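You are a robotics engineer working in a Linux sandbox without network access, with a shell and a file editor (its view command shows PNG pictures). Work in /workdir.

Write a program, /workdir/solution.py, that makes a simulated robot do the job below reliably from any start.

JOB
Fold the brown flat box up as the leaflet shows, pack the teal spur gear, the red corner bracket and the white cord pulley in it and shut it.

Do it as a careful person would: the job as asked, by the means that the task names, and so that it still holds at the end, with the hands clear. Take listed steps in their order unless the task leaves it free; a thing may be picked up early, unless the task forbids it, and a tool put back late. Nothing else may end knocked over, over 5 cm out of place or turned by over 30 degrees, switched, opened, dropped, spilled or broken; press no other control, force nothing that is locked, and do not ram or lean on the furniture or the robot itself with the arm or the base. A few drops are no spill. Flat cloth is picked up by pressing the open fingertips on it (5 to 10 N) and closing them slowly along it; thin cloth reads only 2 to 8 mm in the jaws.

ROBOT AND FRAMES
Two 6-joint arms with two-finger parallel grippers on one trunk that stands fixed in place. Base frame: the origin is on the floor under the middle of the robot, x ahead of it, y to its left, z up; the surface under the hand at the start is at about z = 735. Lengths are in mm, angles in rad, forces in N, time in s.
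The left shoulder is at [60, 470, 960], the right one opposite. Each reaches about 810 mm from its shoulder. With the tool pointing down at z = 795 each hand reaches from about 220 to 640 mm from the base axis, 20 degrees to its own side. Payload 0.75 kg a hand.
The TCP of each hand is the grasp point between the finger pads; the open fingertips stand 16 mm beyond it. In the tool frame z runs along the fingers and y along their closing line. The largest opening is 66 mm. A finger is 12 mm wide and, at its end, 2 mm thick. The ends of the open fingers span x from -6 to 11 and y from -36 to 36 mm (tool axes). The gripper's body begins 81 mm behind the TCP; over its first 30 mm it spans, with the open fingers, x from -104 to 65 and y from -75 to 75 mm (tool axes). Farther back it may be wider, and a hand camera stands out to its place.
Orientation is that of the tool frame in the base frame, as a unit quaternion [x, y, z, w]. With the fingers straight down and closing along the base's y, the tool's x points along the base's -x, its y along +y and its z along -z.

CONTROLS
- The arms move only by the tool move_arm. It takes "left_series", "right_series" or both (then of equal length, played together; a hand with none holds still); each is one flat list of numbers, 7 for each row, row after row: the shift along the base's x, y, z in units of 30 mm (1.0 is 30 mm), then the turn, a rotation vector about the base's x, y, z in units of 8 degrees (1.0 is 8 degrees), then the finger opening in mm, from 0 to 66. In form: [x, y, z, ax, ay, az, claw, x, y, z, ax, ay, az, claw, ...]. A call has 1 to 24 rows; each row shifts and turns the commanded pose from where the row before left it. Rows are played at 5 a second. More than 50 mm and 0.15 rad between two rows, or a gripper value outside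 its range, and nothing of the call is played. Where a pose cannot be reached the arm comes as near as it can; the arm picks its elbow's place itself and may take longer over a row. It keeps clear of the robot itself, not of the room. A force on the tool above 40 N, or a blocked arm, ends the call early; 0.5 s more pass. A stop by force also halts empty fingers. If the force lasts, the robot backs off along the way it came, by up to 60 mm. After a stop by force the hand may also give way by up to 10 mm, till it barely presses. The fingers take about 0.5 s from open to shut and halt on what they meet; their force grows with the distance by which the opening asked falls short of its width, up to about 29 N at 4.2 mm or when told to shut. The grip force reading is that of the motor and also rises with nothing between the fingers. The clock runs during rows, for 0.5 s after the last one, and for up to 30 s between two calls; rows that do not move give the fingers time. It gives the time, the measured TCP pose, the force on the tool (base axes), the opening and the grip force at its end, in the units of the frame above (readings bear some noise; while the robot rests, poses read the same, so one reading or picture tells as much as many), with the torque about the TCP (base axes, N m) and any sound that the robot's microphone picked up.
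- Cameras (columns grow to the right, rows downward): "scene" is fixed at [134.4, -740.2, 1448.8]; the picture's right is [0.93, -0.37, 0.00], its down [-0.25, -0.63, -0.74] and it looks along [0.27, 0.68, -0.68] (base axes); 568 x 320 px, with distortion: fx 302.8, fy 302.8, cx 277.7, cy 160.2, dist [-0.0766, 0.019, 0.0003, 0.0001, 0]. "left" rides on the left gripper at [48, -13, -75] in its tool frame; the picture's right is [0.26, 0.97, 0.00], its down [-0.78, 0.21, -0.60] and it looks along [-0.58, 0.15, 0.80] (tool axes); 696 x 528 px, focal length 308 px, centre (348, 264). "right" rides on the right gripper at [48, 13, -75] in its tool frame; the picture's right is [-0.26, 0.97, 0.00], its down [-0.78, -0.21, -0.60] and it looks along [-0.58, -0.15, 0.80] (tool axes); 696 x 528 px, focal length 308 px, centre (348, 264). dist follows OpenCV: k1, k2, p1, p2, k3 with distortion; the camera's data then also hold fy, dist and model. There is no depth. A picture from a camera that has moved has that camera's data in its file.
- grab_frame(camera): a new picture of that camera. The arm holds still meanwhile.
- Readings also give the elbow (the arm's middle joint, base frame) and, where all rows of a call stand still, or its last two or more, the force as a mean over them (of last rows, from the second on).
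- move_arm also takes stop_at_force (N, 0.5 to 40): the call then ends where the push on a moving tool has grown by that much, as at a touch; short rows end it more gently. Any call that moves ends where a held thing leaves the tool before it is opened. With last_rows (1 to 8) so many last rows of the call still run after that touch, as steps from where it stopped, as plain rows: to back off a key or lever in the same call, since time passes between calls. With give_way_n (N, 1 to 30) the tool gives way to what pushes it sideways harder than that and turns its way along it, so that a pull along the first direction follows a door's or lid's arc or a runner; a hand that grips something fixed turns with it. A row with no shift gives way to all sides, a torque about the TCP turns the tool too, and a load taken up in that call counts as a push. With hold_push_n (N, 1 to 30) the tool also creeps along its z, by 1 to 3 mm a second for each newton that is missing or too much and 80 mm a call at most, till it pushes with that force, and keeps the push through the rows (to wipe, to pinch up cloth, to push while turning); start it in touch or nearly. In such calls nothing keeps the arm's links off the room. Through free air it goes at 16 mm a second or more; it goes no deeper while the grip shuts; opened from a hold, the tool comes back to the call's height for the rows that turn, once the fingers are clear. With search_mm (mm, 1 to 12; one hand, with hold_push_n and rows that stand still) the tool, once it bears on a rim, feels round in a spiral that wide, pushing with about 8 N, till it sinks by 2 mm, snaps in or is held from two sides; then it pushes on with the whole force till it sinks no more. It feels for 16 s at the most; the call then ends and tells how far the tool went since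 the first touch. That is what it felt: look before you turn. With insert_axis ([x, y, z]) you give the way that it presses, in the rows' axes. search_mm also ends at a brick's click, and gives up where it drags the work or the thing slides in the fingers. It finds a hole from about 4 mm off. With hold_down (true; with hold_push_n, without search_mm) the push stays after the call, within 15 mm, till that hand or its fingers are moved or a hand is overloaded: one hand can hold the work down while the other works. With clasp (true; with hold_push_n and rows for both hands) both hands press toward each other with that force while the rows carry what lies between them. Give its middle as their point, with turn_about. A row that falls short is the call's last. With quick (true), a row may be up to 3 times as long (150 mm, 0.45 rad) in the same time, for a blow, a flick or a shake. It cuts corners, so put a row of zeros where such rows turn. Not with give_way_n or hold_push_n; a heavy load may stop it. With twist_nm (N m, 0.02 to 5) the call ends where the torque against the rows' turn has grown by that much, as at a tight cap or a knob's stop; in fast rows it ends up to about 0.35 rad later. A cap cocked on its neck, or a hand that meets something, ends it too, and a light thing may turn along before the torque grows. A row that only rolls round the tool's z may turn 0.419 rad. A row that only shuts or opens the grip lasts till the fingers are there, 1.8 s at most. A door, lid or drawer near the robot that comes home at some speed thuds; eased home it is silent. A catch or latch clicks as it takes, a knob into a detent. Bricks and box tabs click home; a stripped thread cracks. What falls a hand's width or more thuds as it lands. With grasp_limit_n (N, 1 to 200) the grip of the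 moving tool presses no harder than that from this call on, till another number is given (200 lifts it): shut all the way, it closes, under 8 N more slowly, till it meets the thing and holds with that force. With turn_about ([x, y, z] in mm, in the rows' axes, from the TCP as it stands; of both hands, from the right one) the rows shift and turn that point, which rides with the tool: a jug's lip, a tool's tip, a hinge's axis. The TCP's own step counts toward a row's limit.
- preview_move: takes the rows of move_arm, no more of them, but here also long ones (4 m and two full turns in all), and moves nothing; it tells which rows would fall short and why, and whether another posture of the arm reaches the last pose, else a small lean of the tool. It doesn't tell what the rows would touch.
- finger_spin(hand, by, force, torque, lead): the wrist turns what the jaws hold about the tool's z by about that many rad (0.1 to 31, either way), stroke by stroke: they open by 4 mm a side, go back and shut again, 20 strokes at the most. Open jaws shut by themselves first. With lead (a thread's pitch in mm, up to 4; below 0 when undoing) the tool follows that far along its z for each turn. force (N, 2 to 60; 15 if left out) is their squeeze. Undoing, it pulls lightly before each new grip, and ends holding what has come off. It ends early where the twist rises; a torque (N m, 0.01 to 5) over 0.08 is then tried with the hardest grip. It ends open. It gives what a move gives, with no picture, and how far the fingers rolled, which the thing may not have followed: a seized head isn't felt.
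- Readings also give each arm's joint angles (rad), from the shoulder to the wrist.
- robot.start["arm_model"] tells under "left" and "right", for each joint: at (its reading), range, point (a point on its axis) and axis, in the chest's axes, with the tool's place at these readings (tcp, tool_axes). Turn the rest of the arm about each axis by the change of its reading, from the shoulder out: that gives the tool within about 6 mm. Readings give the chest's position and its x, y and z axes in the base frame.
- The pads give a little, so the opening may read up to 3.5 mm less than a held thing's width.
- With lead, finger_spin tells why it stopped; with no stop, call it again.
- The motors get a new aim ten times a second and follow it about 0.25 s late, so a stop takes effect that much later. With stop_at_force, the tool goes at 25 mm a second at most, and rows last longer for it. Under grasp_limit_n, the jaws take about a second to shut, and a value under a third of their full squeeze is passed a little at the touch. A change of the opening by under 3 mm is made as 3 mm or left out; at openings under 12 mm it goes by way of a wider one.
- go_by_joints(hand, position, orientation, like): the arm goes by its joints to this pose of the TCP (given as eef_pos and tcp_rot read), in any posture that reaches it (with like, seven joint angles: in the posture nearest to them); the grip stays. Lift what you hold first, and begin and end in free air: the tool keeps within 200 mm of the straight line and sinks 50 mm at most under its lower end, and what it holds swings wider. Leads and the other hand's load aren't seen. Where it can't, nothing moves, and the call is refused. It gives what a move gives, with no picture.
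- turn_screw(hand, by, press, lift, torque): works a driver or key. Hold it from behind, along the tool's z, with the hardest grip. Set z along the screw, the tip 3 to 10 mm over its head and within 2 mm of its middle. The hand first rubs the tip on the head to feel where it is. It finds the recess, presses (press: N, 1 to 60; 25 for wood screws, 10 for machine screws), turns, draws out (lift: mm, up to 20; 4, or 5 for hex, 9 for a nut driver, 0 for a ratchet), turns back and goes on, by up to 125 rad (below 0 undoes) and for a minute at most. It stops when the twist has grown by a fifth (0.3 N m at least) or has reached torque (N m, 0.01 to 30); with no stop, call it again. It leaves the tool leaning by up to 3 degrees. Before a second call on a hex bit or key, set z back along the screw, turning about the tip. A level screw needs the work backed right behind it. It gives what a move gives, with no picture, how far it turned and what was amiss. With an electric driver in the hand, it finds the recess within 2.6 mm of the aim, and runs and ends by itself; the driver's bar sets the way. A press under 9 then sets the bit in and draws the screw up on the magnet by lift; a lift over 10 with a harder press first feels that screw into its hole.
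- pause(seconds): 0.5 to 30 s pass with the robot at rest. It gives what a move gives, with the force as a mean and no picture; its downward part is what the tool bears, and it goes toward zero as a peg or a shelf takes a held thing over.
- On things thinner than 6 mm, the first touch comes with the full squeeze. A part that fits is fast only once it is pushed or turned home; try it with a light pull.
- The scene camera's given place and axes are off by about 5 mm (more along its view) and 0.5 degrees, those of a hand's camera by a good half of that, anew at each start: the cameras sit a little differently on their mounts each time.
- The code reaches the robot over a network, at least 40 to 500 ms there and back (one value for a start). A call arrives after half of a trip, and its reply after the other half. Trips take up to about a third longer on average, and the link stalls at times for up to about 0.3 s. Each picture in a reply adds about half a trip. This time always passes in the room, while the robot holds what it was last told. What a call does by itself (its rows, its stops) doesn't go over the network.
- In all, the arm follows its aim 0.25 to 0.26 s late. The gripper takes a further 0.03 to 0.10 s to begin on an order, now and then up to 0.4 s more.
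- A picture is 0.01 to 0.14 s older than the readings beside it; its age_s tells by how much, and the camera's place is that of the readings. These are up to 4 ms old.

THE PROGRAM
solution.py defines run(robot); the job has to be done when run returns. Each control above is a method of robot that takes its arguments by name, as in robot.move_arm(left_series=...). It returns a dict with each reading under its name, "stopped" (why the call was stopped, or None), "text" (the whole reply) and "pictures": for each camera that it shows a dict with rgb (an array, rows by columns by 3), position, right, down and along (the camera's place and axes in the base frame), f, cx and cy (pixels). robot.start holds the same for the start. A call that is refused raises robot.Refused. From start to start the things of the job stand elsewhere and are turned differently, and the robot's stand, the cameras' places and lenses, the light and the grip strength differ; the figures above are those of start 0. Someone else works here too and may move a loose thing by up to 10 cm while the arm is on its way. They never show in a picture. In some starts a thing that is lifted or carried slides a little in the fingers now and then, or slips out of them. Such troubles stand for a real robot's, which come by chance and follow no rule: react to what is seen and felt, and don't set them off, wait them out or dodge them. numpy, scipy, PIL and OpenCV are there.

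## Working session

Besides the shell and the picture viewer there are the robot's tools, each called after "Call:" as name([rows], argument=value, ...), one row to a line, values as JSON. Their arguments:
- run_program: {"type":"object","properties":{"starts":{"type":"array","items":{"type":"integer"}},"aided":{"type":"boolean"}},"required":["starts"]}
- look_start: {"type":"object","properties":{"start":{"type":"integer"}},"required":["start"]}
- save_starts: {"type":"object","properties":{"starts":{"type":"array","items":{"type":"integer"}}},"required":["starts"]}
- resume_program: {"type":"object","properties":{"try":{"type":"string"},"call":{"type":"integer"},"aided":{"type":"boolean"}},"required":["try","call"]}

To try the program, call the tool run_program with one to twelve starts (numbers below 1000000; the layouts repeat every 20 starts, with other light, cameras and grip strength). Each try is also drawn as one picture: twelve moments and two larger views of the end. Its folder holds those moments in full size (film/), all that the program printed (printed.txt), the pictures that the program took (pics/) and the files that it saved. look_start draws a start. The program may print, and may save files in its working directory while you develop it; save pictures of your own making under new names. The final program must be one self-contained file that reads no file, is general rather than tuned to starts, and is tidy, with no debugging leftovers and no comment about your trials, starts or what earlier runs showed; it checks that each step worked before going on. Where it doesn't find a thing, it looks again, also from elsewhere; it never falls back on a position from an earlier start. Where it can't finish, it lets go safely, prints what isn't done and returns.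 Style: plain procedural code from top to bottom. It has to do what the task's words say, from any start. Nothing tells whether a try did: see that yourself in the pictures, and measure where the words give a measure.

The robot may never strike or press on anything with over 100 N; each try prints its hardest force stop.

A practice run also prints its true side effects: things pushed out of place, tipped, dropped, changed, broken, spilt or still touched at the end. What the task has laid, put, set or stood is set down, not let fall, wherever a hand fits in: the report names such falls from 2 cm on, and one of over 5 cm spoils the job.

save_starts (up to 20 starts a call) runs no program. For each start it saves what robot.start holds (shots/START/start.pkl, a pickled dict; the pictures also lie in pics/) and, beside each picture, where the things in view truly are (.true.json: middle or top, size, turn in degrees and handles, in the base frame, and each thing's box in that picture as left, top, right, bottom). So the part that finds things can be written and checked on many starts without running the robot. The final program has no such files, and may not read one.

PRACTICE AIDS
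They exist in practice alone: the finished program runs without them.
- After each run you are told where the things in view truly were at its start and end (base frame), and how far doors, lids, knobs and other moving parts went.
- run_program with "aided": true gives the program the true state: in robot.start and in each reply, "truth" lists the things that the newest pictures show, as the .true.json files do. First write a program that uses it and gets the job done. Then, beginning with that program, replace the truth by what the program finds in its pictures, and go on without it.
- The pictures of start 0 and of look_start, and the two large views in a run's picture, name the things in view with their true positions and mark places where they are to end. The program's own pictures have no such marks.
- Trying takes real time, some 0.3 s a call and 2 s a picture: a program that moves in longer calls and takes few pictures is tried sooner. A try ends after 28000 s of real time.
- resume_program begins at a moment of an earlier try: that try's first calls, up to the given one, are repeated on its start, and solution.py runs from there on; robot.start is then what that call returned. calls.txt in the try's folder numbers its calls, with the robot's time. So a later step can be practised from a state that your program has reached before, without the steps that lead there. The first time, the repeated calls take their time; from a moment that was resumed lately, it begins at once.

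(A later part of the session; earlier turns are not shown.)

View /workdir/tmp/scenes1.png

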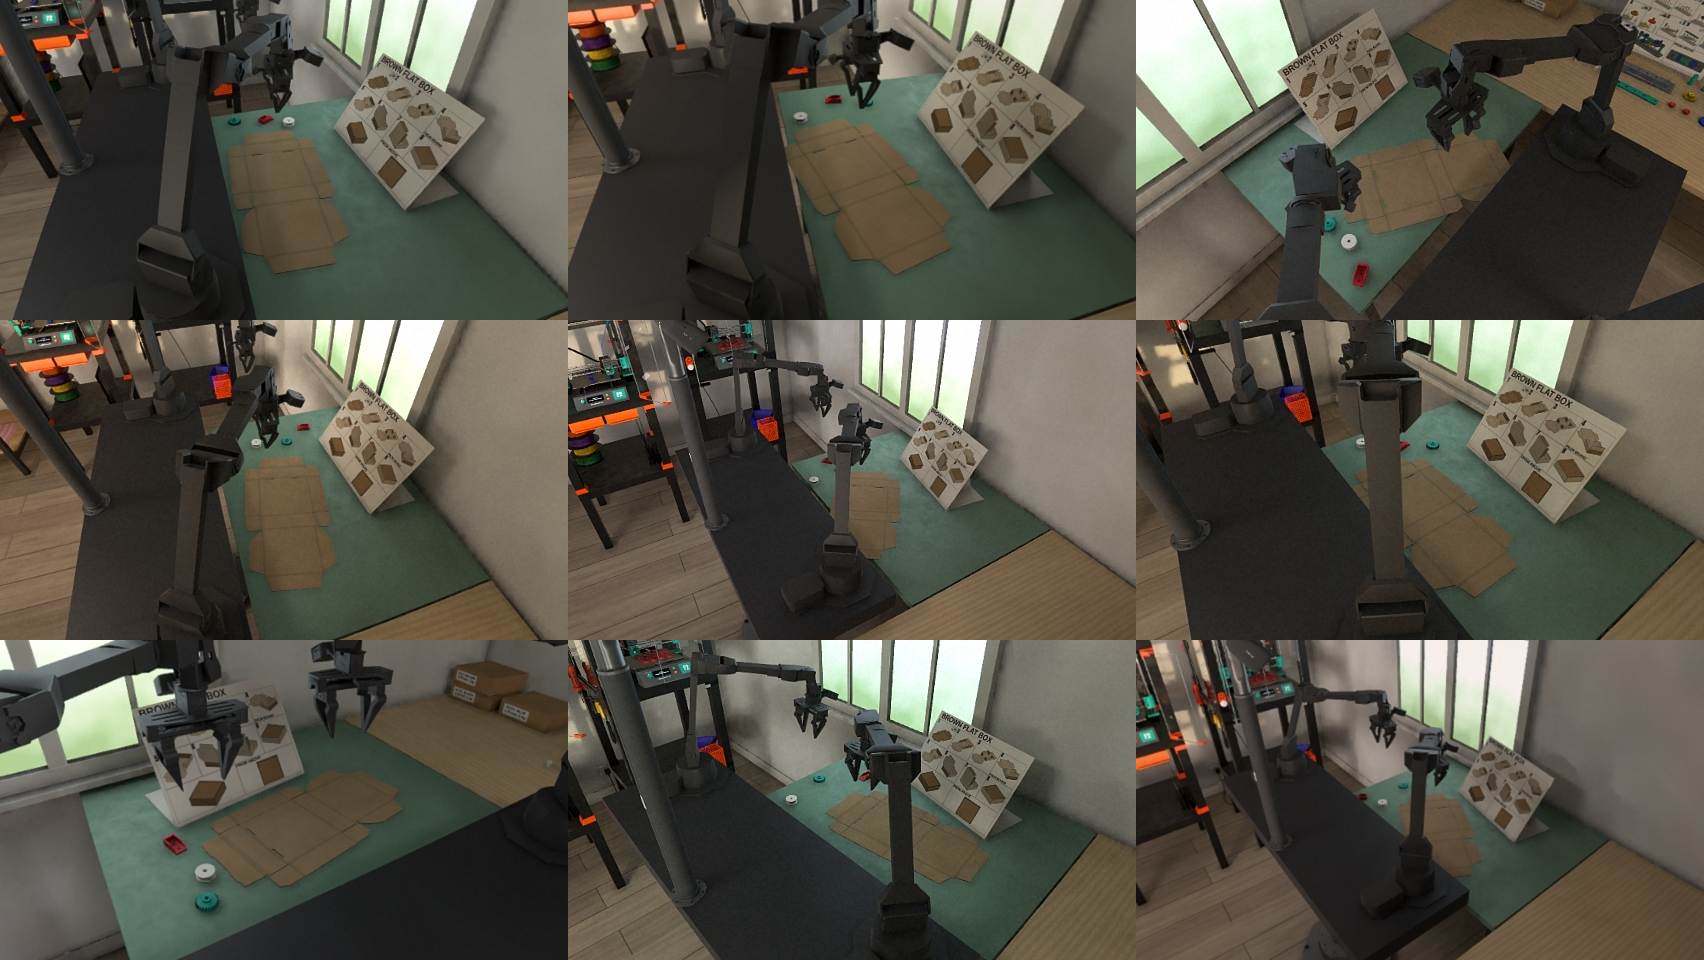

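```bash
cd /workdir; cat > tmp/geo.py <<'E'
import json,pickle,numpy as np
from collections import defaultdict
A=defaultdict(lambda: defaultdict(list))
for i in range(20):
    T={}
    for c in ['scene','left','right']:
        for t in json.load(open(f'shots/{i}/pics/000_{c}.true.json'))['things']:
            T[t['name']]=t
    b=T['brown flat box']
    c=np.array(b['centre']); c[2]=735; a=np.radians(b['yaw']+180)
    R=np.array([[np.cos(a),-np.sin(a),0],[np.sin(a),np.cos(a),0],[0,0,1]])
    for n,t in T.items():
        if 'box' not in n: continue
        for k in ['centre','pivot','top']:
            if k in t: A[n][k].append(R.T@(np.array(t[k])-c))
        if 'handles' in t:
            for j,h in enumerate(t['handles']): A[n]['h%d'%j].append(R.T@(np.array(h)-c))
        if 'axis' in t: A[n]['axis'].append(R.T@np.array(t['axis']))
        if 'shut_open' in t: A[n]['so'].append(t['shut_open'])
        if 'now' in t: A[n]['now'].append([t['now']])
np.set_printoptions(precision=1,suppress=True)
for n in sorted(A):
    print(n[14:], len(A[n].get('centre',[])),{k:np.mean(v,0).round(1).tolist() for k,v in A[n].items()})
E
python3 tmp/geo.py
```

```text
 20 {'centre': [0.0, 0.0, 1.0]}
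 back wall 20 {'centre': [0.0, -113.5, 1.0], 'pivot': [-0.0, -86.9, 1.0], 'axis': [-1.0, -0.0, 0.0], 'so': [90.0, 0.0], 'now': [0.0]}
 front wall 20 {'centre': [0.1, 113.3, 1.0], 'pivot': [0.2, 86.4, 1.0], 'axis': [1.0, 0.0, 0.0], 'so': [90.0, 0.0], 'now': [0.0]}
 inner wall 17 {'centre': [-0.1, 172.4, 1.0], 'pivot': [-0.0, 146.4, 1.0], 'h0': [0.0, 190.5, 1.0], 'axis': [1.0, 0.0, 0.0], 'so': [90.0, 0.0], 'now': [0.0]}
 inside 0 {'top': [0.1, -1.8, 3.0]}
 left back ear 15 {'centre': [118.0, -112.9, 1.0], 'pivot': [118.7, -83.5, 1.0], 'h0': [107.5, -135.6, 1.0], 'axis': [-1.0, 0.0, 0.0], 'so': [90.0, 0.0], 'now': [0.0]}
 left front ear 15 {'centre': [118.0, 112.4, 1.0], 'pivot': [118.6, 83.2, 1.0], 'h0': [107.3, 135.1, 1.0], 'axis': [1.0, 0.0, 0.0], 'so': [90.0, 0.0], 'now': [0.0]}
 left lid wing 3 {'centre': [105.9, -226.1, 1.0], 'pivot': [85.2, -222.4, 1.0], 'h0': [122.2, -238.6, 1.0], 'axis': [-0.0, -1.0, 0.0], 'so': [90.0, 0.0], 'now': [0.0]}
 left side 20 {'centre': [118.3, -0.2, 1.0], 'pivot': [91.5, -0.1, 1.0], 'axis': [0.0, -1.0, 0.0], 'so': [90.0, 0.0], 'now': [0.0]}
 lid 17 {'centre': [0.0, -221.6, 1.0], 'pivot': [-0.0, -139.9, 1.0], 'axis': [-1.0, 0.0, 0.0], 'so': [90.0, 0.0], 'now': [0.0]}
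 right back ear 19 {'centre': [-118.0, -112.6, 1.0], 'pivot': [-118.7, -83.4, 1.0], 'h0': [-113.6, -135.3, 1.0], 'axis': [-1.0, -0.0, 0.0], 'so': [90.0, 0.0], 'now': [0.0]}
 right front ear 20 {'centre': [-117.9, 112.5, 1.0], 'pivot': [-118.7, 83.2, 1.0], 'h0': [-113.7, 135.2, 1.0], 'axis': [1.0, 0.0, 0.0], 'so': [90.0, 0.0], 'now': [0.0]}
 right lid wing 15 {'centre': [-107.5, -224.9, 1.0], 'pivot': [-86.9, -221.4, 1.0], 'h0': [-123.9, -237.2, 1.0], 'axis': [-0.0, 1.0, 0.0], 'so': [90.0, 0.0], 'now': [0.0]}
 right side 20 {'centre': [-118.0, -0.0, 1.0], 'pivot': [-91.5, -0.1, 1.0], 'axis': [-0.0, 1.0, 0.0], 'so': [90.0, 0.0], 'now': [0.0]}
 wall top 20 {'centre': [0.1, 143.0, 1.0], 'pivot': [0.2, 139.4, 1.0], 'axis': [1.0, 0.0, 0.0], 'so': [90.0, 0.0], 'now': [0.0]}
```

Call:
look_start(start=7)

```text
time_s: 0.0
left_eef_pos: [374.6, 185.0, 997.9]
left_tcp_rot: [0.001, 1.0, 0.008, -0.009]
left_wrist_force: [-0.7, 0.1, -0.3]
left_ft_torque: [-0.02, -0.01, -0.04]
left_opening: 65.9
left_grip_force: 0.0
left_joint angles: [0.737, 0.25, 0.0, 1.45, 0.0, 1.466, 0.733]
left_elbow: [157.9, 382.1, 1236.0]
right_eef_pos: [335.4, -108.3, 1039.2]
right_tcp_rot: [-0.004, 1.0, -0.009, -0.007]
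right_wrist_force: [-0.1, -0.2, -0.3]
right_ft_torque: [0.02, 0.0, -0.01]
right_opening: 65.9
right_grip_force: 0.2
right_joint angles: [0.92, 0.354, 0.0, 1.155, 0.0, 1.655, 0.913]
right_elbow: [157.0, -343.1, 1220.9]
chest position: [-0.0, 0.1, 959.9]
chest axes: [[1.0, 0.0, 0.0], [0.0, 1.0, 0.0], [0.0, 0.0, 1.0]]
pictures: runs/002_start7/pics/000_scene.png, runs/002_start7/pics/000_right.png, runs/002_start7/pics/000_left.png
```

```bash
cd /workdir; cat > solution.py <<'E'
import numpy as np, time, pickle
from scipy.spatial.transform import Rotation as Rot
def run(robot):
    r=robot.start
    print(r.keys()); print(dir(robot))
    def show(tag,r):
        print(tag,r['time_s'],r['right_eef_pos'],r['right_tcp_rot'],r['right_wrist_force'],r['stopped'],list(r.get('pictures',{}).keys()), round(time.time()-t0,1))
    t0=time.time()
    show('start',r)
    r=robot.move_arm(right_series=[1,0,0,0,0,0,66]*4); show('x+120',r); print(r['text']); print(r.keys()); print(r.get('truth'))
    for i in range(3):
        r=robot.move_arm(right_series=[0,0,0,0,0,0,66]*2); show('0',r)
    r=robot.move_arm(right_series=[0,0,-1,0,0,0,66]*3); show('z-90',r)
    for i in range(3):
        r=robot.move_arm(right_series=[0,0,0,0,0,0,66]*2); show('0',r)
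    for i in range(8):
        r=robot.move_arm(right_series=[0,0,1/30,0,0,0,66]); show('z+1',r)
    for i in range(8):
        r=robot.move_arm(right_series=[0,-1/30,0,0,0,0,66]); show('y-1',r)
    r=robot.move_arm(right_series=[1,0,0,0,-0.5,0,66]*4); show('x+120',r)
    r=robot.grab_frame(camera='right'); print(r.keys()); print(r['text']); print(time.time()-t0)
    r=robot.move_arm(right_series=[0,0,0,0,0,0,0]*4); show('shut',r)
    r=robot.grab_frame(camera='right'); print(time.time()-t0)
    r=robot.grab_frame(camera='scene'); print(time.time()-t0)
    r=robot.preview_move(right_series=[10,0,0,0,0,0,0]); print(r)
    r=robot.pause(seconds=1); print(r)
E
```

```text
(no output)
```

Call:
run_program(starts=[0], aided=true)

```text
start 0: the program ran to its end; ended at 32 s after 31 calls; force stops 0; side effects: none; picture: runs/003_start0/film.png
truly, at the start (base frame, mm): brown flat box middle [399.0, -103.0, 736.0], turned -178.0 degrees; teal spur gear middle [566.0, 233.0, 743.0], turned -23.0 degrees; brown flat box inside top [399.0, -104.0, 738.0], turned -178.0 degrees; red corner bracket middle [398.0, 203.0, 743.0], turned -174.0 degrees; white cord pulley middle [473.0, 208.0, 743.0], turned -98.0 degrees; brown flat box right front ear middle [277.0, 6.0, 736.0], turned to -0.0 degrees (shut 90.0, open 0.0); brown flat box right side middle [281.0, -107.0, 736.0], turned to 0.0 degrees (shut 90.0, open 0.0); brown flat box front wall middle [395.0, 11.0, 736.0], turned to -0.0 degrees (shut 90.0, open 0.0); brown flat box inner wall middle [392.0, 70.0, 736.0], turned to -0.0 degrees (shut 90.0, open 0.0); brown flat box wall top middle [393.0, 40.0, 736.0], turned to -0.0 degrees (shut 90.0, open 0.0); brown flat box right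 back ear middle [285.0, -219.0, 736.0], turned to 0.0 degrees (shut 90.0, open 0.0); brown flat box back wall middle [403.0, -216.0, 736.0], turned to -0.0 degrees (shut 90.0, open 0.0); brown flat box left front ear middle [513.0, 14.0, 736.0], turned to -0.0 degrees (shut 90.0, open 0.0); brown flat box left side middle [517.0, -98.0, 736.0], turned to 0.0 degrees (shut 90.0, open 0.0); brown flat box left back ear middle [521.0, -211.0, 736.0], turned to 0.0 degrees (shut 90.0, open 0.0); brown flat box right lid wing middle [299.0, -331.0, 736.0], turned to 0.0 degrees (shut 90.0, open 0.0)
truly, at the end (base frame, mm): brown flat box middle [399.0, -103.0, 736.0], turned -178.0 degrees; teal spur gear middle [566.0, 233.0, 743.0], turned -23.0 degrees; brown flat box inside top [399.0, -104.0, 738.0], turned -178.0 degrees; red corner bracket middle [398.0, 203.0, 743.0], turned -174.0 degrees; white cord pulley middle [473.0, 208.0, 743.0], turned -98.0 degrees; brown flat box left side middle [517.0, -98.0, 736.0], turned to 0.0 degrees (shut 90.0, open 0.0); brown flat box left front ear middle [513.0, 14.0, 736.0], turned to -0.0 degrees (shut 90.0, open 0.0); brown flat box front wall middle [395.0, 11.0, 736.0], turned to -0.0 degrees (shut 90.0, open 0.0); brown flat box wall top middle [393.0, 40.0, 736.0], turned to -0.0 degrees (shut 90.0, open 0.0); box leaflet middle [704.0, -52.0, 868.0], turned -89.0 degrees; brown flat box inner wall middle [392.0, 70.0, 736.0], turned to -0.0 degrees (shut 90.0, open 0.0); brown flat box left back ear middle [521.0, -211.0, 736.0], turned to 0.0 degrees (shut 90.0, open 0.0); brown flat box back wall middle [403.0, -216.0, 736.0], turned to -0.0 degrees (shut 90.0, open 0.0); brown flat box right side middle [281.0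, -107.0, 736.0], turned to 0.0 degrees (shut 90.0, open 0.0); brown flat box right front ear middle [277.0, 6.0, 736.0], turned to -0.0 degrees (shut 90.0, open 0.0); brown flat box right back ear middle [285.0, -219.0, 736.0], turned to 0.0 degrees (shut 90.0, open 0.0)
truly, parts that move: brown flat box right front ear turns from 90 (shut) to 0 (open) degrees: -0 at the start, -0 to -0 on the way, -0 at the end; brown flat box right side turns from 90 (shut) to 0 (open) degrees: 0 at the start, 0 to 0 on the way, 0 at the end; brown flat box front wall turns from 90 (shut) to 0 (open) degrees: -0 at the start, -0 to -0 on the way, -0 at the end; brown flat box inner wall turns from 90 (shut) to 0 (open) degrees: -0 at the start, -0 to -0 on the way, -0 at the end; brown flat box wall top turns from 90 (shut) to 0 (open) degrees: -0 at the start, -0 to -0 on the way, -0 at the end; brown flat box right back ear turns from 90 (shut) to 0 (open) degrees: 0 at the start, 0 to 0 on the way, 0 at the end; brown flat box back wall turns from 90 (shut) to 0 (open) degrees: -0 at the start, -0 to -0 on the way, -0 at the end; brown flat box left front ear turns from 90 (shut) to 0 (open) degrees: -0 at the start, -0 to -0 on the way, -0 at the end
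acket', 'centre': [398.0, 203.0, 743.0], 'size': [56.0, 30.0, 17.0], 'yaw': -174.0, 'tilt': 0, 'foot_top_z': [735.0, 752.0]}, {'name': 'white cord pulley', 'centre': [473.0, 208.0, 743.0], 'size': [42.0, 42.0, 16.0], 'yaw': -98.0, 'tilt': 0, 'foot_top_z': [735.0, 751.0]}, {'name': 'brown flat box left side', 'centre': [517.0, -98.0, 736.0], 'moves': 'turns', 'axis': [0.04, -1.0, 0.0], 'pivot': [490.0, -99.0, 736.0], 'now': 0.0, 'shut_open': [90.0, 0.0]}, {'name': 'brown flat box left front ear', 'centre': [513.0, 14.0, 736.0], 'handles': [[501.0, 36.0, 736.0]], 'moves': 'turns', 'axis': [1.0, 0.04, 0.0], 'pivot': [514.0, -15.0, 736.0], 'now': -0.0, 'shut_open': [90.0, 0.0]}, {'name': 'brown flat box front wall', 'centre': [395.0, 11.0, 736.0], 'moves': 'turns', 'axis': [1.0, 0.04, 0.0], 'pivot': [396.0, -16.0, 736.0], 'now': -0.0, 'shut_open': [90.0, 0.0]}, {'name': 'brown flat box wall top', 'centre': [393.0, 40.0, 736.0], 'moves': 'turns', 'axis': [1.0, 0.04, 0.0], 'pivot': [394.0, 37.0, 736.0], 'now': -0.0, 'shut_open': [90.0, 0.0]}, {'name': 'box leaflet', 'centre': [704.0, -52.0, 868.0], 'size': [420.0, 193.0, 265.0], 'yaw': -89.0, 'tilt': 0, 'foot_top_z': [735.0, 1000.0]}, {'name': 'brown flat box inner wall', 'centre': [392.0, 70.0, 736.0], 'handles': [[392.0, 88.0, 736.0]], 'moves': 'turns', 'axis': [1.0, 0.04, 0.0], 'pivot': [393.0, 44.0, 736.0], 'now': -0.0, 'shut_open': [90.0, 0.0]}, {'name': 'brown flat box left back ear', 'centre': [521.0, -211.0, 736.0], 'handles': [[511.0, -234.0, 736.0]], 'moves': 'turns', 'axis': [-1.0, -0.04, 0.0], 'pivot': [520.0, -181.0, 736.0], 'now': 0.0, 'shut_open': [90.0, 0.0]}, {'name': 'brown flat box back wall', 'centre': [403.0, -216.0, 736.0], 'moves': 'turns', 'axis': [-1.0, -0.04, 0.0], 'pivot': [402.0, -189.0, 736.0], 'now':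 -0.0, 'shut_open': [90.0, 0.0]}, {'name': 'brown flat box right side', 'centre': [281.0, -107.0, 736.0], 'moves': 'turns', 'axis': [-0.04, 1.0, 0.0], 'pivot': [307.0, -106.0, 736.0], 'now': 0.0, 'shut_open': [90.0, 0.0]}, {'name': 'brown flat box right front ear', 'centre': [277.0, 6.0, 736.0], 'handles': [[280.0, 28.0, 736.0]], 'moves': 'turns', 'axis': [1.0, 0.04, 0.0], 'pivot': [277.0, -24.0, 736.0], 'now': -0.0, 'shut_open': [90.0, 0.0]}, {'name': 'brown flat box right back ear', 'centre': [285.0, -219.0, 736.0], 'handles': [[290.0, -242.0, 736.0]], 'moves': 'turns', 'axis': [-1.0, -0.04, 0.0], 'pivot': [283.0, -190.0, 736.0], 'now': 0.0, 'shut_open': [90.0, 0.0]}], 'pictures': {}}
```

```bash
cd /workdir; ls -R runs/003_start0; cut -c1-420 runs/003_start0/printed.txt; head -5 runs/003_start0/calls.txt
```

```text
runs/003_start0:
calls.txt
film
film.png
pics
printed.txt
solution.py

runs/003_start0/film:
00_0s.png
01_6s.png
02_6s.png
03_12s.png
04_17s.png
05_17s.png
06_23s.png
07_23s.png
08_29s.png
09_30s.png
10_30s.png
11_32s.png

runs/003_start0/pics:
000_left.json
000_left.png
000_right.json
000_right.png
000_scene.json
000_scene.png
030_right.json
030_right.png
033_right.json
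033_right.png
034_scene.json
034_scene.png
dict_keys(['stopped', 'text', 'time_s', 'left_eef_pos', 'left_tcp_rot', 'left_wrist_force', 'left_ft_torque', 'left_opening', 'left_grip_force', 'left_joint angles', 'left_elbow', 'right_eef_pos', 'right_tcp_rot', 'right_wrist_force', 'right_ft_torque', 'right_opening', 'right_grip_force', 'right_joint angles', 'right_elbow', 'chest position', 'chest axes', 'truth', 'pictures', 'arm_model'])
['Refused', '__class__', '__copy__', '__deepcopy__', '__delattr__', '__dict__', '__dir__', '__doc__', '__eq__', '__firstlineno__', '__format__', '__ge__', '__getattr__', '__getattribute__', '__getstate__', '__gt__', '__hash__', '__init__', '__init_subclass__', '__le__', '__lt__', '__module__', '__ne__', '__new__', '__reduce__', '__reduce_ex__', '__repr__', '__setattr__', '__sizeof__', '__static_attributes__', '__str_
start 0.0 [285.9, -35.6, 1036.2] [-0.004, 1.0, -0.01, -0.005] [0.1, 0.5, 0.2] None ['scene', 'right', 'left'] 0.0
x+120 1.3 [367.3, -33.8, 1038.4] [-0.001, 1.0, -0.008, -0.007] [-4.0, -4.8, 0.2] None [] 0.6
time_s: 1.3
left_eef_pos: [408.5, 293.2, 973.6]
left_tcp_rot: [0.002, 1.0, 0.006, -0.01]
left_wrist_force: [-1.8, 1.4, -1.3]
left_ft_torque: [-0.07, -0.1, 0.0]
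left_opening: 66.0
left_grip_force: 0.0
left_joint angles: [0.469, 0.155, 0.0, 1.665, -0.002, 1.347, 0.466]
left_elbow: [154.0, 421.9, 1247.0]
right_eef_pos: [367.3, -33.8, 1038.4]
right_tcp_rot: [-0.001, 1.0, -0.008, -0.007]
right_wrist_force: [-4.0, -4.8, 0.2]
right_ft_torque: [-0.06, -0.08, -0.14]
right_opening: 66.0
right_grip_force: 0.1
right_joint angles: [0.956, 0.871, 0.0, 0.251, 0.003, 2.042, 0.955]
right_elbow: [214.1, -251.0, 1108.1]
right hand out of reach, approached as far as the arm can: row 3 (row 3: the arm is stretched; short by 8.0 mm and 0.0 rad)
right joints allow a turn about the tool's z of: [2.094, -4.014]
chest position: [0.0, -0.1, 960.1]
chest axes: [[1.0, 0.0, 0.0], [0.0, 1.0, 0.0], [0.0, 0.0, 1.0]]
dict_keys(['stopped', 'text', 'time_s', 'left_eef_pos', 'left_tcp_rot', 'left_wrist_force', 'left_ft_torque', 'left_opening', 'left_grip_force', 'left_joint angles', 'left_elbow', 'right_eef_pos', 'right_tcp_rot', 'right_wrist_force', 'right_ft_torque', 'right_opening', 'right_grip_force', 'right_joint angles', 'right_elbow', 'right hand out of reach, approached as far as the arm can', "right joints allow a turn abou
[{'name': 'brown flat box', 'centre': [399.0, -103.0, 736.0], 'size': [183.0, 173.0, 3.0], 'yaw': -178.0, 'tilt': 0, 'foot_top_z': [735.0, 738.0]}, {'name': 'teal spur gear', 'centre': [566.0, 233.0, 743.0], 'size': [47.0, 47.0, 17.0], 'yaw': -23.0, 'tilt': 0, 'foot_top_z': [735.0, 752.0]}, {'name': 'brown flat box inside', 'top': [399.0, -104.0, 738.0], 'size': [156.0, 136.0], 'yaw': -178.0}, {'name': 'red corner br
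0 2.4 [367.5, -34.0, 1039.1] [-0.002, 1.0, -0.008, -0.007] [-3.0, -2.9, 1.0] None [] 1.1
0 3.5 [367.7, -33.8, 1039.0] [-0.002, 1.0, -0.008, -0.007] [-1.2, 0.1, 1.6] None [] 1.5
0 4.7 [367.7, -33.8, 1038.9] [-0.002, 1.0, -0.008, -0.007] [-1.7, -0.5, 0.6] None [] 2.1
z-90 6.2 [365.3, -37.3, 933.7] [-0.003, 1.0, -0.016, -0.013] [10.2, 15.7, 0.5] None [] 2.8
0 7.4 [365.4, -37.1, 933.7] [-0.003, 1.0, -0.015, -0.012] [9.3, 14.6, 1.5] None [] 3.4
0 8.5 [365.4, -37.2, 933.8] [-0.003, 1.0, -0.015, -0.012] [9.8, 14.1, 1.0] None [] 3.9
0 9.7 [365.3, -37.2, 933.9] [-0.003, 1.0, -0.015, -0.012] [9.4, 12.9, -0.7] None [] 4.4
z+1 10.6 [364.7, -38.3, 934.5] [-0.003, 1.0, -0.017, -0.013] [-1.3, -2.0, -3.7] None [] 4.8
z+1 11.6 [364.6, -38.0, 936.5] [-0.003, 1.0, -0.017, -0.014] [-2.6, -2.4, -4.4] None [] 5.3
z+1 12.5 [364.8, -38.3, 937.6] [-0.003, 1.0, -0.017, -0.014] [-2.4, -1.2, -3.7] None [] 5.9
z+1 13.4 [364.8, -38.3, 937.9] [-0.003, 1.0, -0.017, -0.014] [2.0, 4.4, -2.6] None [] 6.3
z+1 14.5 [364.5, -38.7, 938.2] [-0.003, 1.0, -0.017, -0.014] [0.8, 2.3, -3.6] None [] 6.8
z+1 15.4 [364.6, -38.9, 938.8] [-0.003, 1.0, -0.018, -0.015] [0.6, -0.2, -4.2] None [] 7.2
z+1 16.4 [364.5, -38.6, 939.9] [-0.003, 1.0, -0.017, -0.015] [-1.3, -0.3, -4.9] None [] 7.6
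z+1 17.3 [364.7, -38.7, 941.6] [-0.003, 1.0, -0.017, -0.014] [-0.7, -1.7, -4.0] None [] 8.0
y-1 18.3 [364.7, -38.8, 941.9] [-0.003, 1.0, -0.017, -0.014] [0.2, 0.6, -3.3] None [] 8.6
y-1 19.3 [364.8, -38.6, 942.8] [-0.003, 1.0, -0.017, -0.014] [5.8, 9.6, -1.4] None [] 9.0
y-1 20.2 [364.9, -38.7, 943.0] [-0.003, 1.0, -0.017, -0.014] [6.9, 11.6, -0.5] None [] 9.5
y-1 21.2 [364.9, -39.5, 944.0] [-0.004, 1.0, -0.015, -0.012] [9.3, 15.2, 1.2] None [] 9.9
y-1 22.2 [364.7, -40.3, 943.7] [-0.004, 1.0, -0.015, -0.012] [9.7, 14.9, 0.9] None [] 10.3
y-1 23.1 [364.6, -41.4, 944.4] [-0.004, 1.0, -0.015, -0.012] [9.7, 14.2, 1.9] None [] 10.7
y-1 24.1 [365.3, -42.7, 943.6] [-0.004, 1.0, -0.015, -0.013] [10.6, 14.4, 0.6] None [] 11.4
y-1 25.0 [364.6, -44.0, 943.6] [-0.004, 1.0, -0.015, -0.012] [8.7, 14.1, 0.7] None [] 11.8
x+120 26.7 [485.9, -45.7, 951.5] [-0.003, 0.992, -0.007, 0.13] [2.2, 3.8, 1.3] None [] 12.6
dict_keys(['stopped', 'text', 'taken', 'truth', 'pictures'])
taken
13.104886293411255
shut 29.0 [486.1, -45.6, 949.8] [-0.004, 0.992, -0.007, 0.13] [-2.7, -2.6, -0.3] None [] 14.0
14.720232248306274
15.251505613327026
{'stopped': None, 'text': 'right hand would fall short: row 1 (row 1: the arm is stretched; short by 287.0 mm and 0.0 rad; no clear posture reaches the last pose from here)', 'right hand would fall short': 'row 1 (row 1: the arm is stretched; short by 287.0 mm and 0.0 rad; no clear posture reaches the last pose from here)', 'truth': [{'name': 'brown flat box', 'centre': [399.0, -103.0, 736.0], 'size': [183.0, 173.0, 
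{'stopped': None, 'text': 'time_s: 31.8\nleft_eef_pos: [408.9, 292.6, 973.5]\nleft_tcp_rot: [0.002, 1.0, 0.006, -0.01]\nleft_wrist_force: [-1.8, -0.1, 0.2]\nleft_mean force: [-0.58, 0.46, 0.05]\nleft_ft_torque: [-0.01, 0.04, -0.03]\nleft_opening: 66.0\nleft_grip_force: 0.0\nleft_joint angles: [0.471, 0.157, 0.0, 1.663, -0.002, 1.346, 0.468]\nleft_elbow: [154.0, 421.9, 1247.0]\nright_eef_pos: [486.2, -45.7, 949.8]\nri
1 1.3 s move_arm
2 2.4 s move_arm
3 3.5 s move_arm
4 4.7 s move_arm
5 6.2 s move_arm
```

View /workdir/runs/003_start0/film.png

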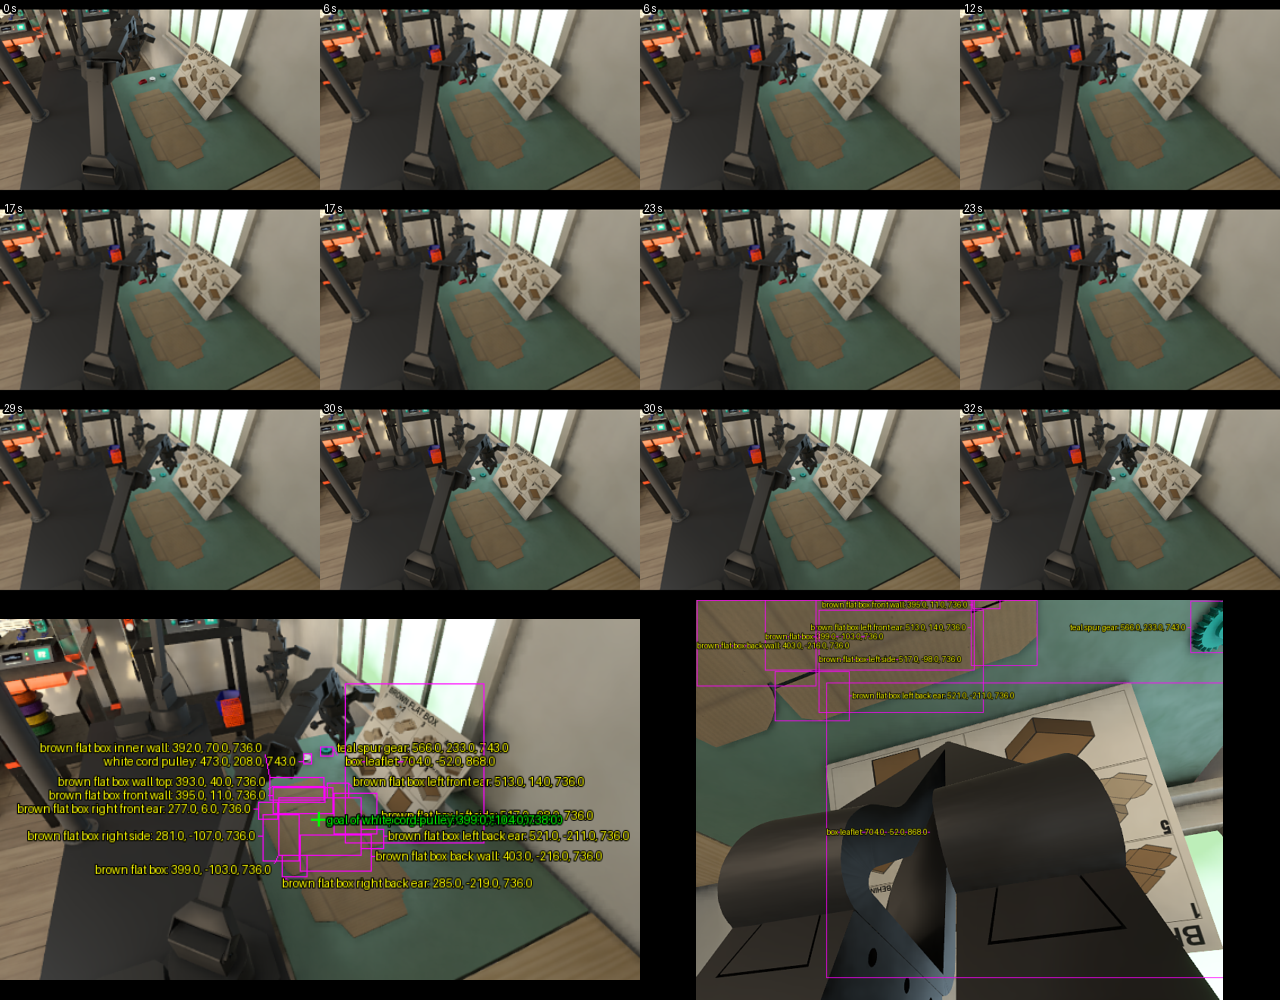

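```bash
cd /workdir; python3 -c "
import cv2, numpy as np
a=cv2.imread('runs/003_start0/pics/030_right.png');b=cv2.imread('runs/003_start0/pics/033_right.png')
cv2.imwrite('tmp/a.png',cv2.resize(np.hstack([cv2.rotate(a,cv2.ROTATE_180),cv2.rotate(b,cv2.ROTATE_180)]),None,fx=1.3,fy=1.3,interpolation=cv2.INTER_CUBIC))
"
```

```text
(no output)
```

View /workdir/tmp/a.png

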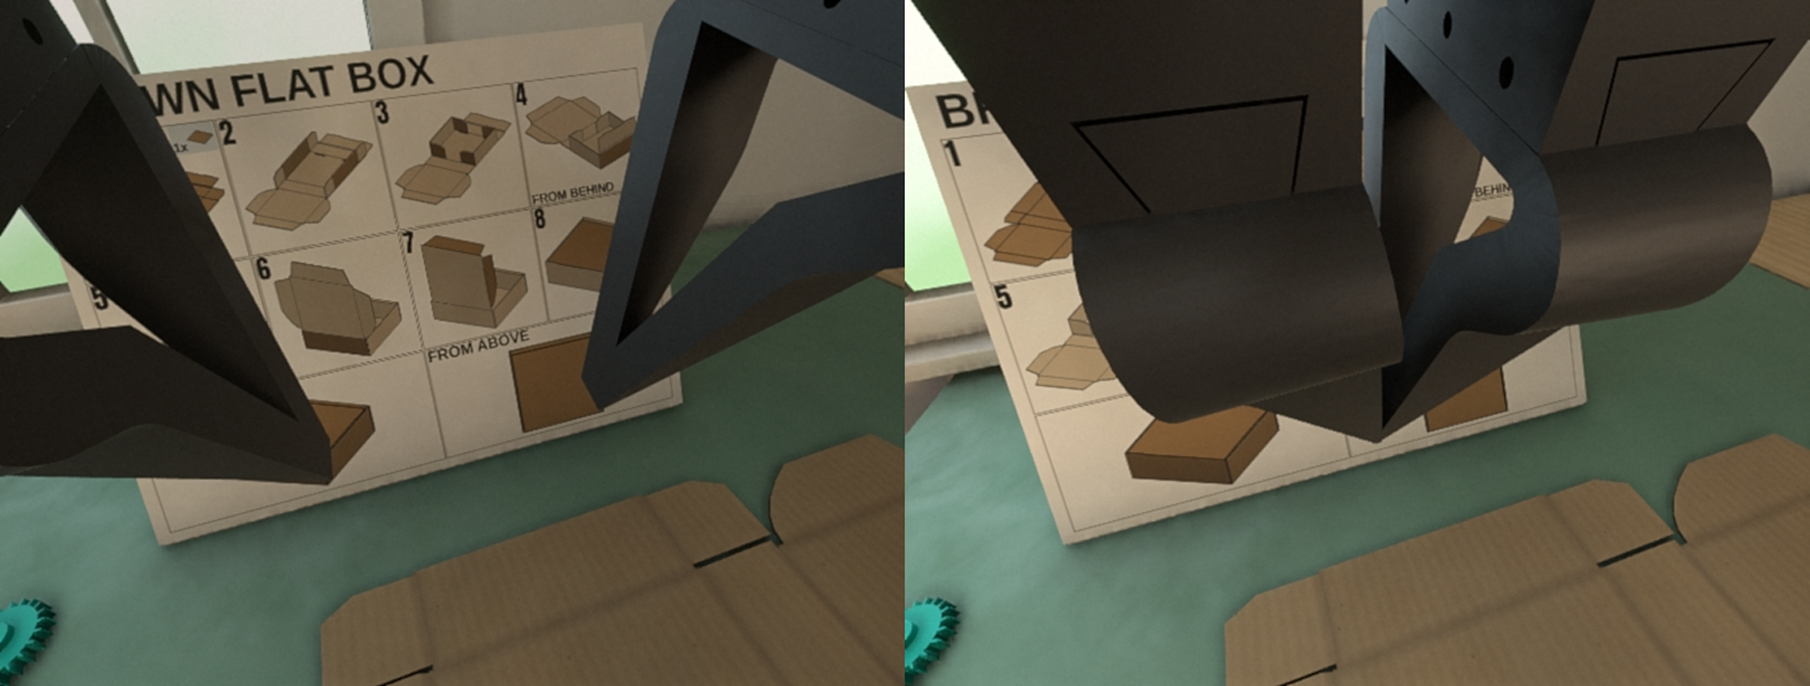

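```bash
cd /workdir; mkdir -p dev
python3 - <<'E'
import pickle,numpy as np
from scipy.spatial.transform import Rotation as Rot
np.set_printoptions(precision=4,suppress=True)
for i in [0,1,5]:
  d=pickle.load(open(f'/workdir/shots/{i}/start.pkl','rb'))
  for s in ['left','right']:
    m=d['arm_model'][s]
    P=np.array(m['point']);A=np.array(m['axis']);at=np.array(m['at'])
    # bring to zero configuration
    P0=P.copy();A0=A.copy();t=np.array(m['tcp']);R=np.array(m['tool_axes']).T
    for j in range(7):
        if j==2: continue
        Q=Rot.from_rotvec(-at[j]*A0[j]/np.linalg.norm(A0[j])).as_matrix()
        for k in range(j+1,7):
            P0[k]=P0[j]+Q@(P0[k]-P0[j]);A0[k]=Q@A0[k]
        t=P0[j]+Q@(t-P0[j]);R=Q@R
    if i==0 or s=='left': print(s);print(np.hstack([P0,A0]));print(t);print(R)
    p=d['pictures'][s]; Rt=np.array(m['tool_axes']).T
    print('cam',Rt.T@(p['position']-np.array(d[s+'_eef_pos'])),Rt.T@p['right'],Rt.T@p['down'],Rt.T@p['along'],p['f'],p['cx'],p['cy'],p.get('dist'))
E
```

```text
left
[[ 60.     470.     -48.       0.       0.      -1.    ]
 [ 60.     470.       0.       0.       1.       0.    ]
 [ 60.     470.       0.       0.       0.       0.    ]
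 [119.5024 470.0182 299.9813   0.       1.       0.    ]
 [119.4605 470.0402 500.0038   0.0001  -0.      -1.    ]
 [119.4396 470.0512 600.0151  -0.       1.      -0.    ]
 [119.4791 470.0241 704.741    0.0001  -0.      -1.    ]]
[119.4173 470.0156 799.7623]
[[ 1.      0.0009 -0.0009]
 [-0.0008  1.0001  0.    ]
 [ 0.0008 -0.0001  1.    ]]
cam [ 48.2787 -12.8121 -75.1364] [0.257  0.9666 0.0021] [-0.7762  0.2078 -0.5953] [-0.5757  0.1513  0.8036] 307.6 348.0 264.0 None
right
[[  60.     -470.      -48.1       0.        0.        1.    ]
 [  60.     -470.        0.       -0.        1.0001    0.    ]
 [  60.     -470.        0.        0.        0.        0.    ]
 [ 119.5095 -469.9787  300.0157   -0.        1.0001   -0.    ]
 [ 119.55   -469.9834  500.0546   -0.       -0.        1.    ]
 [ 119.4618 -469.9643  600.0212    0.        1.       -0.    ]
 [ 119.5006 -469.9705  704.8491   -0.0001    0.        1.    ]]
[ 119.4197 -469.9095  799.7714]
[[ 1.     -0.0009 -0.0009]
 [ 0.0009  1.      0.    ]
 [ 0.0009 -0.      1.    ]]
cam [ 47.182   12.8802 -73.2715] [-0.2553  0.9669  0.0028] [-0.7765 -0.2033 -0.5964] [-0.576  -0.1544  0.8027] 307.6 348.0 264.0 None
left
[[ 60.     470.     -48.       0.       0.      -1.    ]
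 [ 60.     470.       0.       0.0001   1.       0.    ]
 [ 60.     470.       0.       0.       0.       0.    ]
 [119.5674 470.0291 300.0185   0.0001   1.      -0.    ]
 [119.6193 469.9734 500.0366  -0.0001  -0.      -1.0001]
 [119.6618 469.9797 599.9861  -0.       1.      -0.0001]
 [119.654  470.0638 704.7102  -0.0002  -0.0001  -1.    ]]
[119.6229 470.005  799.7311]
[[ 1.      0.0008 -0.0006]
 [-0.0007  1.      0.0001]
 [ 0.0006 -0.      1.    ]]
cam [ 47.7666 -12.8668 -75.3658] [0.2559 0.9667 0.0005] [-0.7752  0.2054 -0.5973] [-0.5775  0.1525  0.8021] 307.6 348.0 264.0 None
cam [ 48.5831  11.9475 -73.1466] [-0.2561  0.9667 -0.0001] [-0.7749 -0.2054 -0.5978] [-0.5778 -0.1529  0.8017] 307.6 348.0 264.0 None
left
[[ 60.     470.     -48.       0.       0.      -1.    ]
 [ 60.     470.       0.       0.0001   1.       0.    ]
 [ 60.     470.       0.       0.       0.       0.    ]
 [119.5306 469.9988 300.0494   0.0001   1.       0.    ]
 [119.5718 469.9778 500.0216   0.      -0.      -1.    ]
 [119.5877 469.9622 600.078    0.0001   1.      -0.    ]
 [119.6343 469.9955 704.804    0.       0.      -1.    ]]
[119.5013 469.9962 799.8245]
[[ 1.      0.0008 -0.0008]
 [-0.0008  1.     -0.    ]
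 [ 0.0009 -0.      1.    ]]
cam [ 47.8057 -13.1571 -75.2776] [0.256  0.9667 0.0015] [-0.7747  0.206  -0.5979] [-0.5782  0.1519  0.8016] 307.6 348.0 264.0 None
cam [ 49.1893  12.3998 -73.1361] [-0.2559  0.9667  0.0003] [-0.7747 -0.2048 -0.5982] [-0.5782 -0.1532  0.8014] 307.6 348.0 264.0 None
```

```bash
cd /workdir; cat > dev/kin.py <<'E'
import numpy as np
from scipy.spatial.transform import Rotation as Rot
SIGN={'left':-1.0,'right':1.0}
SHOULDER={'left':np.array([60.,470,960]),'right':np.array([60.,-470,960])}
LO=np.array([-3.054,-1.815,0.035,-3.054,-1.832,-3.054]);HI=np.array([3.054,1.221,3.106,3.054,2.199,3.054])
def rx(a): c,s=np.cos(a),np.sin(a); return np.array([[1,0,0],[0,c,-s],[0,s,c]])
def ry(a): c,s=np.cos(a),np.sin(a); return np.array([[c,0,s],[0,1,0],[-s,0,c]])
def rz(a): c,s=np.cos(a),np.sin(a); return np.array([[c,-s,0],[s,c,0],[0,0,1]])
def chain(h,q):
    s=SIGN[h]; p0=SHOULDER[h]
    R0=rz(s*q[0]);R1=R0@ry(q[1]);pe=p0+R1@[59.55,0,300];R2=R1@ry(q[2]);pw=pe+R2@[0,0,300]
    R3=R2@rz(s*q[3]);R4=R3@ry(q[4]);R5=R4@rz(s*q[5]);pt=pw+R5@[0,0,199.8]
    pts=np.array([p0,p0,pe,pw,pw,pw]);ax=np.array([[0,0,s],R0[:,1],R1[:,1],s*R2[:,2],R3[:,1],s*R4[:,2]])
    return pt,R5,pts,ax
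def fk(h,q): return chain(h,q)[:2]
def jac(h,q):
    pt,R,pts,ax=chain(h,q); return np.vstack([np.cross(ax,pt-pts).T,ax.T])
def ik(h,p,R,flip=False):
    s=SIGN[h]; w=p-199.8*R[:,2]-SHOULDER[h]
    r=np.hypot(w[0],w[1]);d=np.hypot(r,w[2]);L=np.hypot(59.55,300);b=np.arctan2(59.55,300)
    c=(d*d-L*L-300**2)/(2*L*300)
    if abs(c)>1: return None
    e=np.arccos(c);q1=np.arctan2(r,w[2])-np.arctan2(300*np.sin(e),L+300*np.cos(e))-b;q2=e+b
    a=np.arctan2(w[1],w[0]);M=(rz(a)@ry(q1+q2)).T@R
    k=-1 if flip else 1
    q4=k*np.arccos(np.clip(M[2,2],-1,1));q3=np.arctan2(k*M[1,2],k*M[0,2]);q5=np.arctan2(k*M[2,1],-k*M[2,0])
    return np.array([s*a,q1,q2,s*q3,q4,s*q5])
def ok(h,p,R,m=0.08):
    q=ik(h,p,R)
    return q is not None and (q>LO+m).all() and (q<HI-m).all() and q[2]>0.45
def tool(yaw=0,lean=0,toward=0):
    "degrees; fingers down, camera side facing away from heading yaw; tips lean toward heading"
    t=np.radians(toward)
    return Rot.from_rotvec(np.radians(lean)*np.array([np.sin(t),-np.cos(t),0])).as_matrix()@rz(np.radians(yaw))@np.diag([-1.,1,-1])
E
cat > dev/base0.py <<'E'
import pickle,time
class St: pass
S=St()
HANDS=('left','right')
def meas(h): return np.array(S.r[h+'_eef_pos']),Rot.from_quat(S.r[h+'_tcp_rot']).as_matrix()
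def joints(h): return np.array(S.r[h+'_joint angles'])[[0,1,3,4,5,6]]
def init(robot):
    S.robot=robot;S.r=robot.start;S.cmd={h:meas(h) for h in HANDS};S.grip={h:66. for h in HANDS};S.log=[]
def rec(kind,**k):
    S.log.append(dict(kind=kind,cmd=dict(S.cmd),r={a:b for a,b in S.r.items() if a not in('pictures','arm_model')},**k))
def go(step=25,ang=0.1,hold=0,opts={},**T):
    n=1
    for h,t in T.items():
        n=max(n,int(np.ceil(np.linalg.norm(t[0]-S.cmd[h][0])/step)),int(np.ceil(Rot.from_matrix(t[1]@S.cmd[h][1].T).magnitude()/ang)))
    rows={}
    for h,t in T.items():
        if len(t)>2: S.grip[h]=t[2]
        row=list((t[0]-S.cmd[h][0])/n/30)+list(Rot.from_matrix(t[1]@S.cmd[h][1].T).as_rotvec()/n/np.radians(8))+[S.grip[h]]
        rows[h]=[row]*n+[[0]*6+[S.grip[h]]]*hold
        S.cmd[h]=(np.array(t[0],float),t[1])
    for i in range(0,n+hold,24):
        S.r=S.robot.move_arm(**{h+'_series':[float(x) for r in rows[h][i:i+24] for x in r] for h in rows},**opts)
        extra=[l for l in S.r['text'].split('\n') if not l.startswith(('left_','right_','chest','time_s','right joints','left joints'))]
        if extra or S.r['stopped']: print('  !',S.r['stopped'],extra)
        if S.r['stopped']: break
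    rec('go')
def shot(c):
    r=S.robot.grab_frame(camera=c); rec('shot',cam=c,pic=r['pictures'][c],truth=r.get('truth')); return r['pictures'][c]
def dump(): pickle.dump(S.log,open('log.pkl','wb'))
E
cat > dev/e1.py <<'E'
def run(robot):
    init(robot)
    box=[t for t in robot.start['truth'] if t['name']=='brown flat box'][0]; c=np.array(box['centre'])
    rng=np.random.default_rng(1)
    home={'left':(np.array([300,330,980.]),tool(0)),'right':(np.array([300,-400,980.]),tool(0))}
    go(**home)
    for h in ('right','left'):
        sg=SIGN[h]; n=0
        while n<22:
            p=np.array([rng.uniform(260,500),c[1]-sg*rng.uniform(-90,130),rng.uniform(800,1020)])
            R=tool(sg*rng.uniform(-20,150),rng.uniform(0,45),rng.uniform(-180,180))
            if not ok(h,p,R): continue
            q=ik(h,p,R)
            if q[4]<0.4 or abs(q[3])>1.4: continue
            cam=p+R@[48,0,-75]; d=R@[-0.35,0,0.93]; hit=cam+d*(736-cam[2])/d[2]
            if abs(hit[0]-c[0])>90 or abs(hit[1]-c[1]+20)>130: continue
            if not all(ok(h,S.cmd[h][0]*(1-t)+p*t,Rot.from_rotvec(t*Rot.from_matrix(R@S.cmd[h][1].T).as_rotvec()).as_matrix()@S.cmd[h][1]) for t in np.linspace(0,1,10)): continue
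            go(hold=2,**{h:(p,R)}); n+=1
            m=meas(h); print(h,(m[0]-p).round(1),np.degrees(Rot.from_matrix(m[1]@R.T).as_rotvec()).round(1),(joints(h)-q).round(3),S.r[h+'_wrist_force'],(fk(h,joints(h))[0]-m[0]).round(1))
            shot(h)
        go(**{h:(S.cmd[h][0]*[1,1,0]+[0,0,max(900,S.cmd[h][0][2])],S.cmd[h][1])})
        go(**{h:home[h]})
    dump()
E
cat dev/kin.py dev/base0.py dev/e1.py > solution.py
```

```text
(no output)
```

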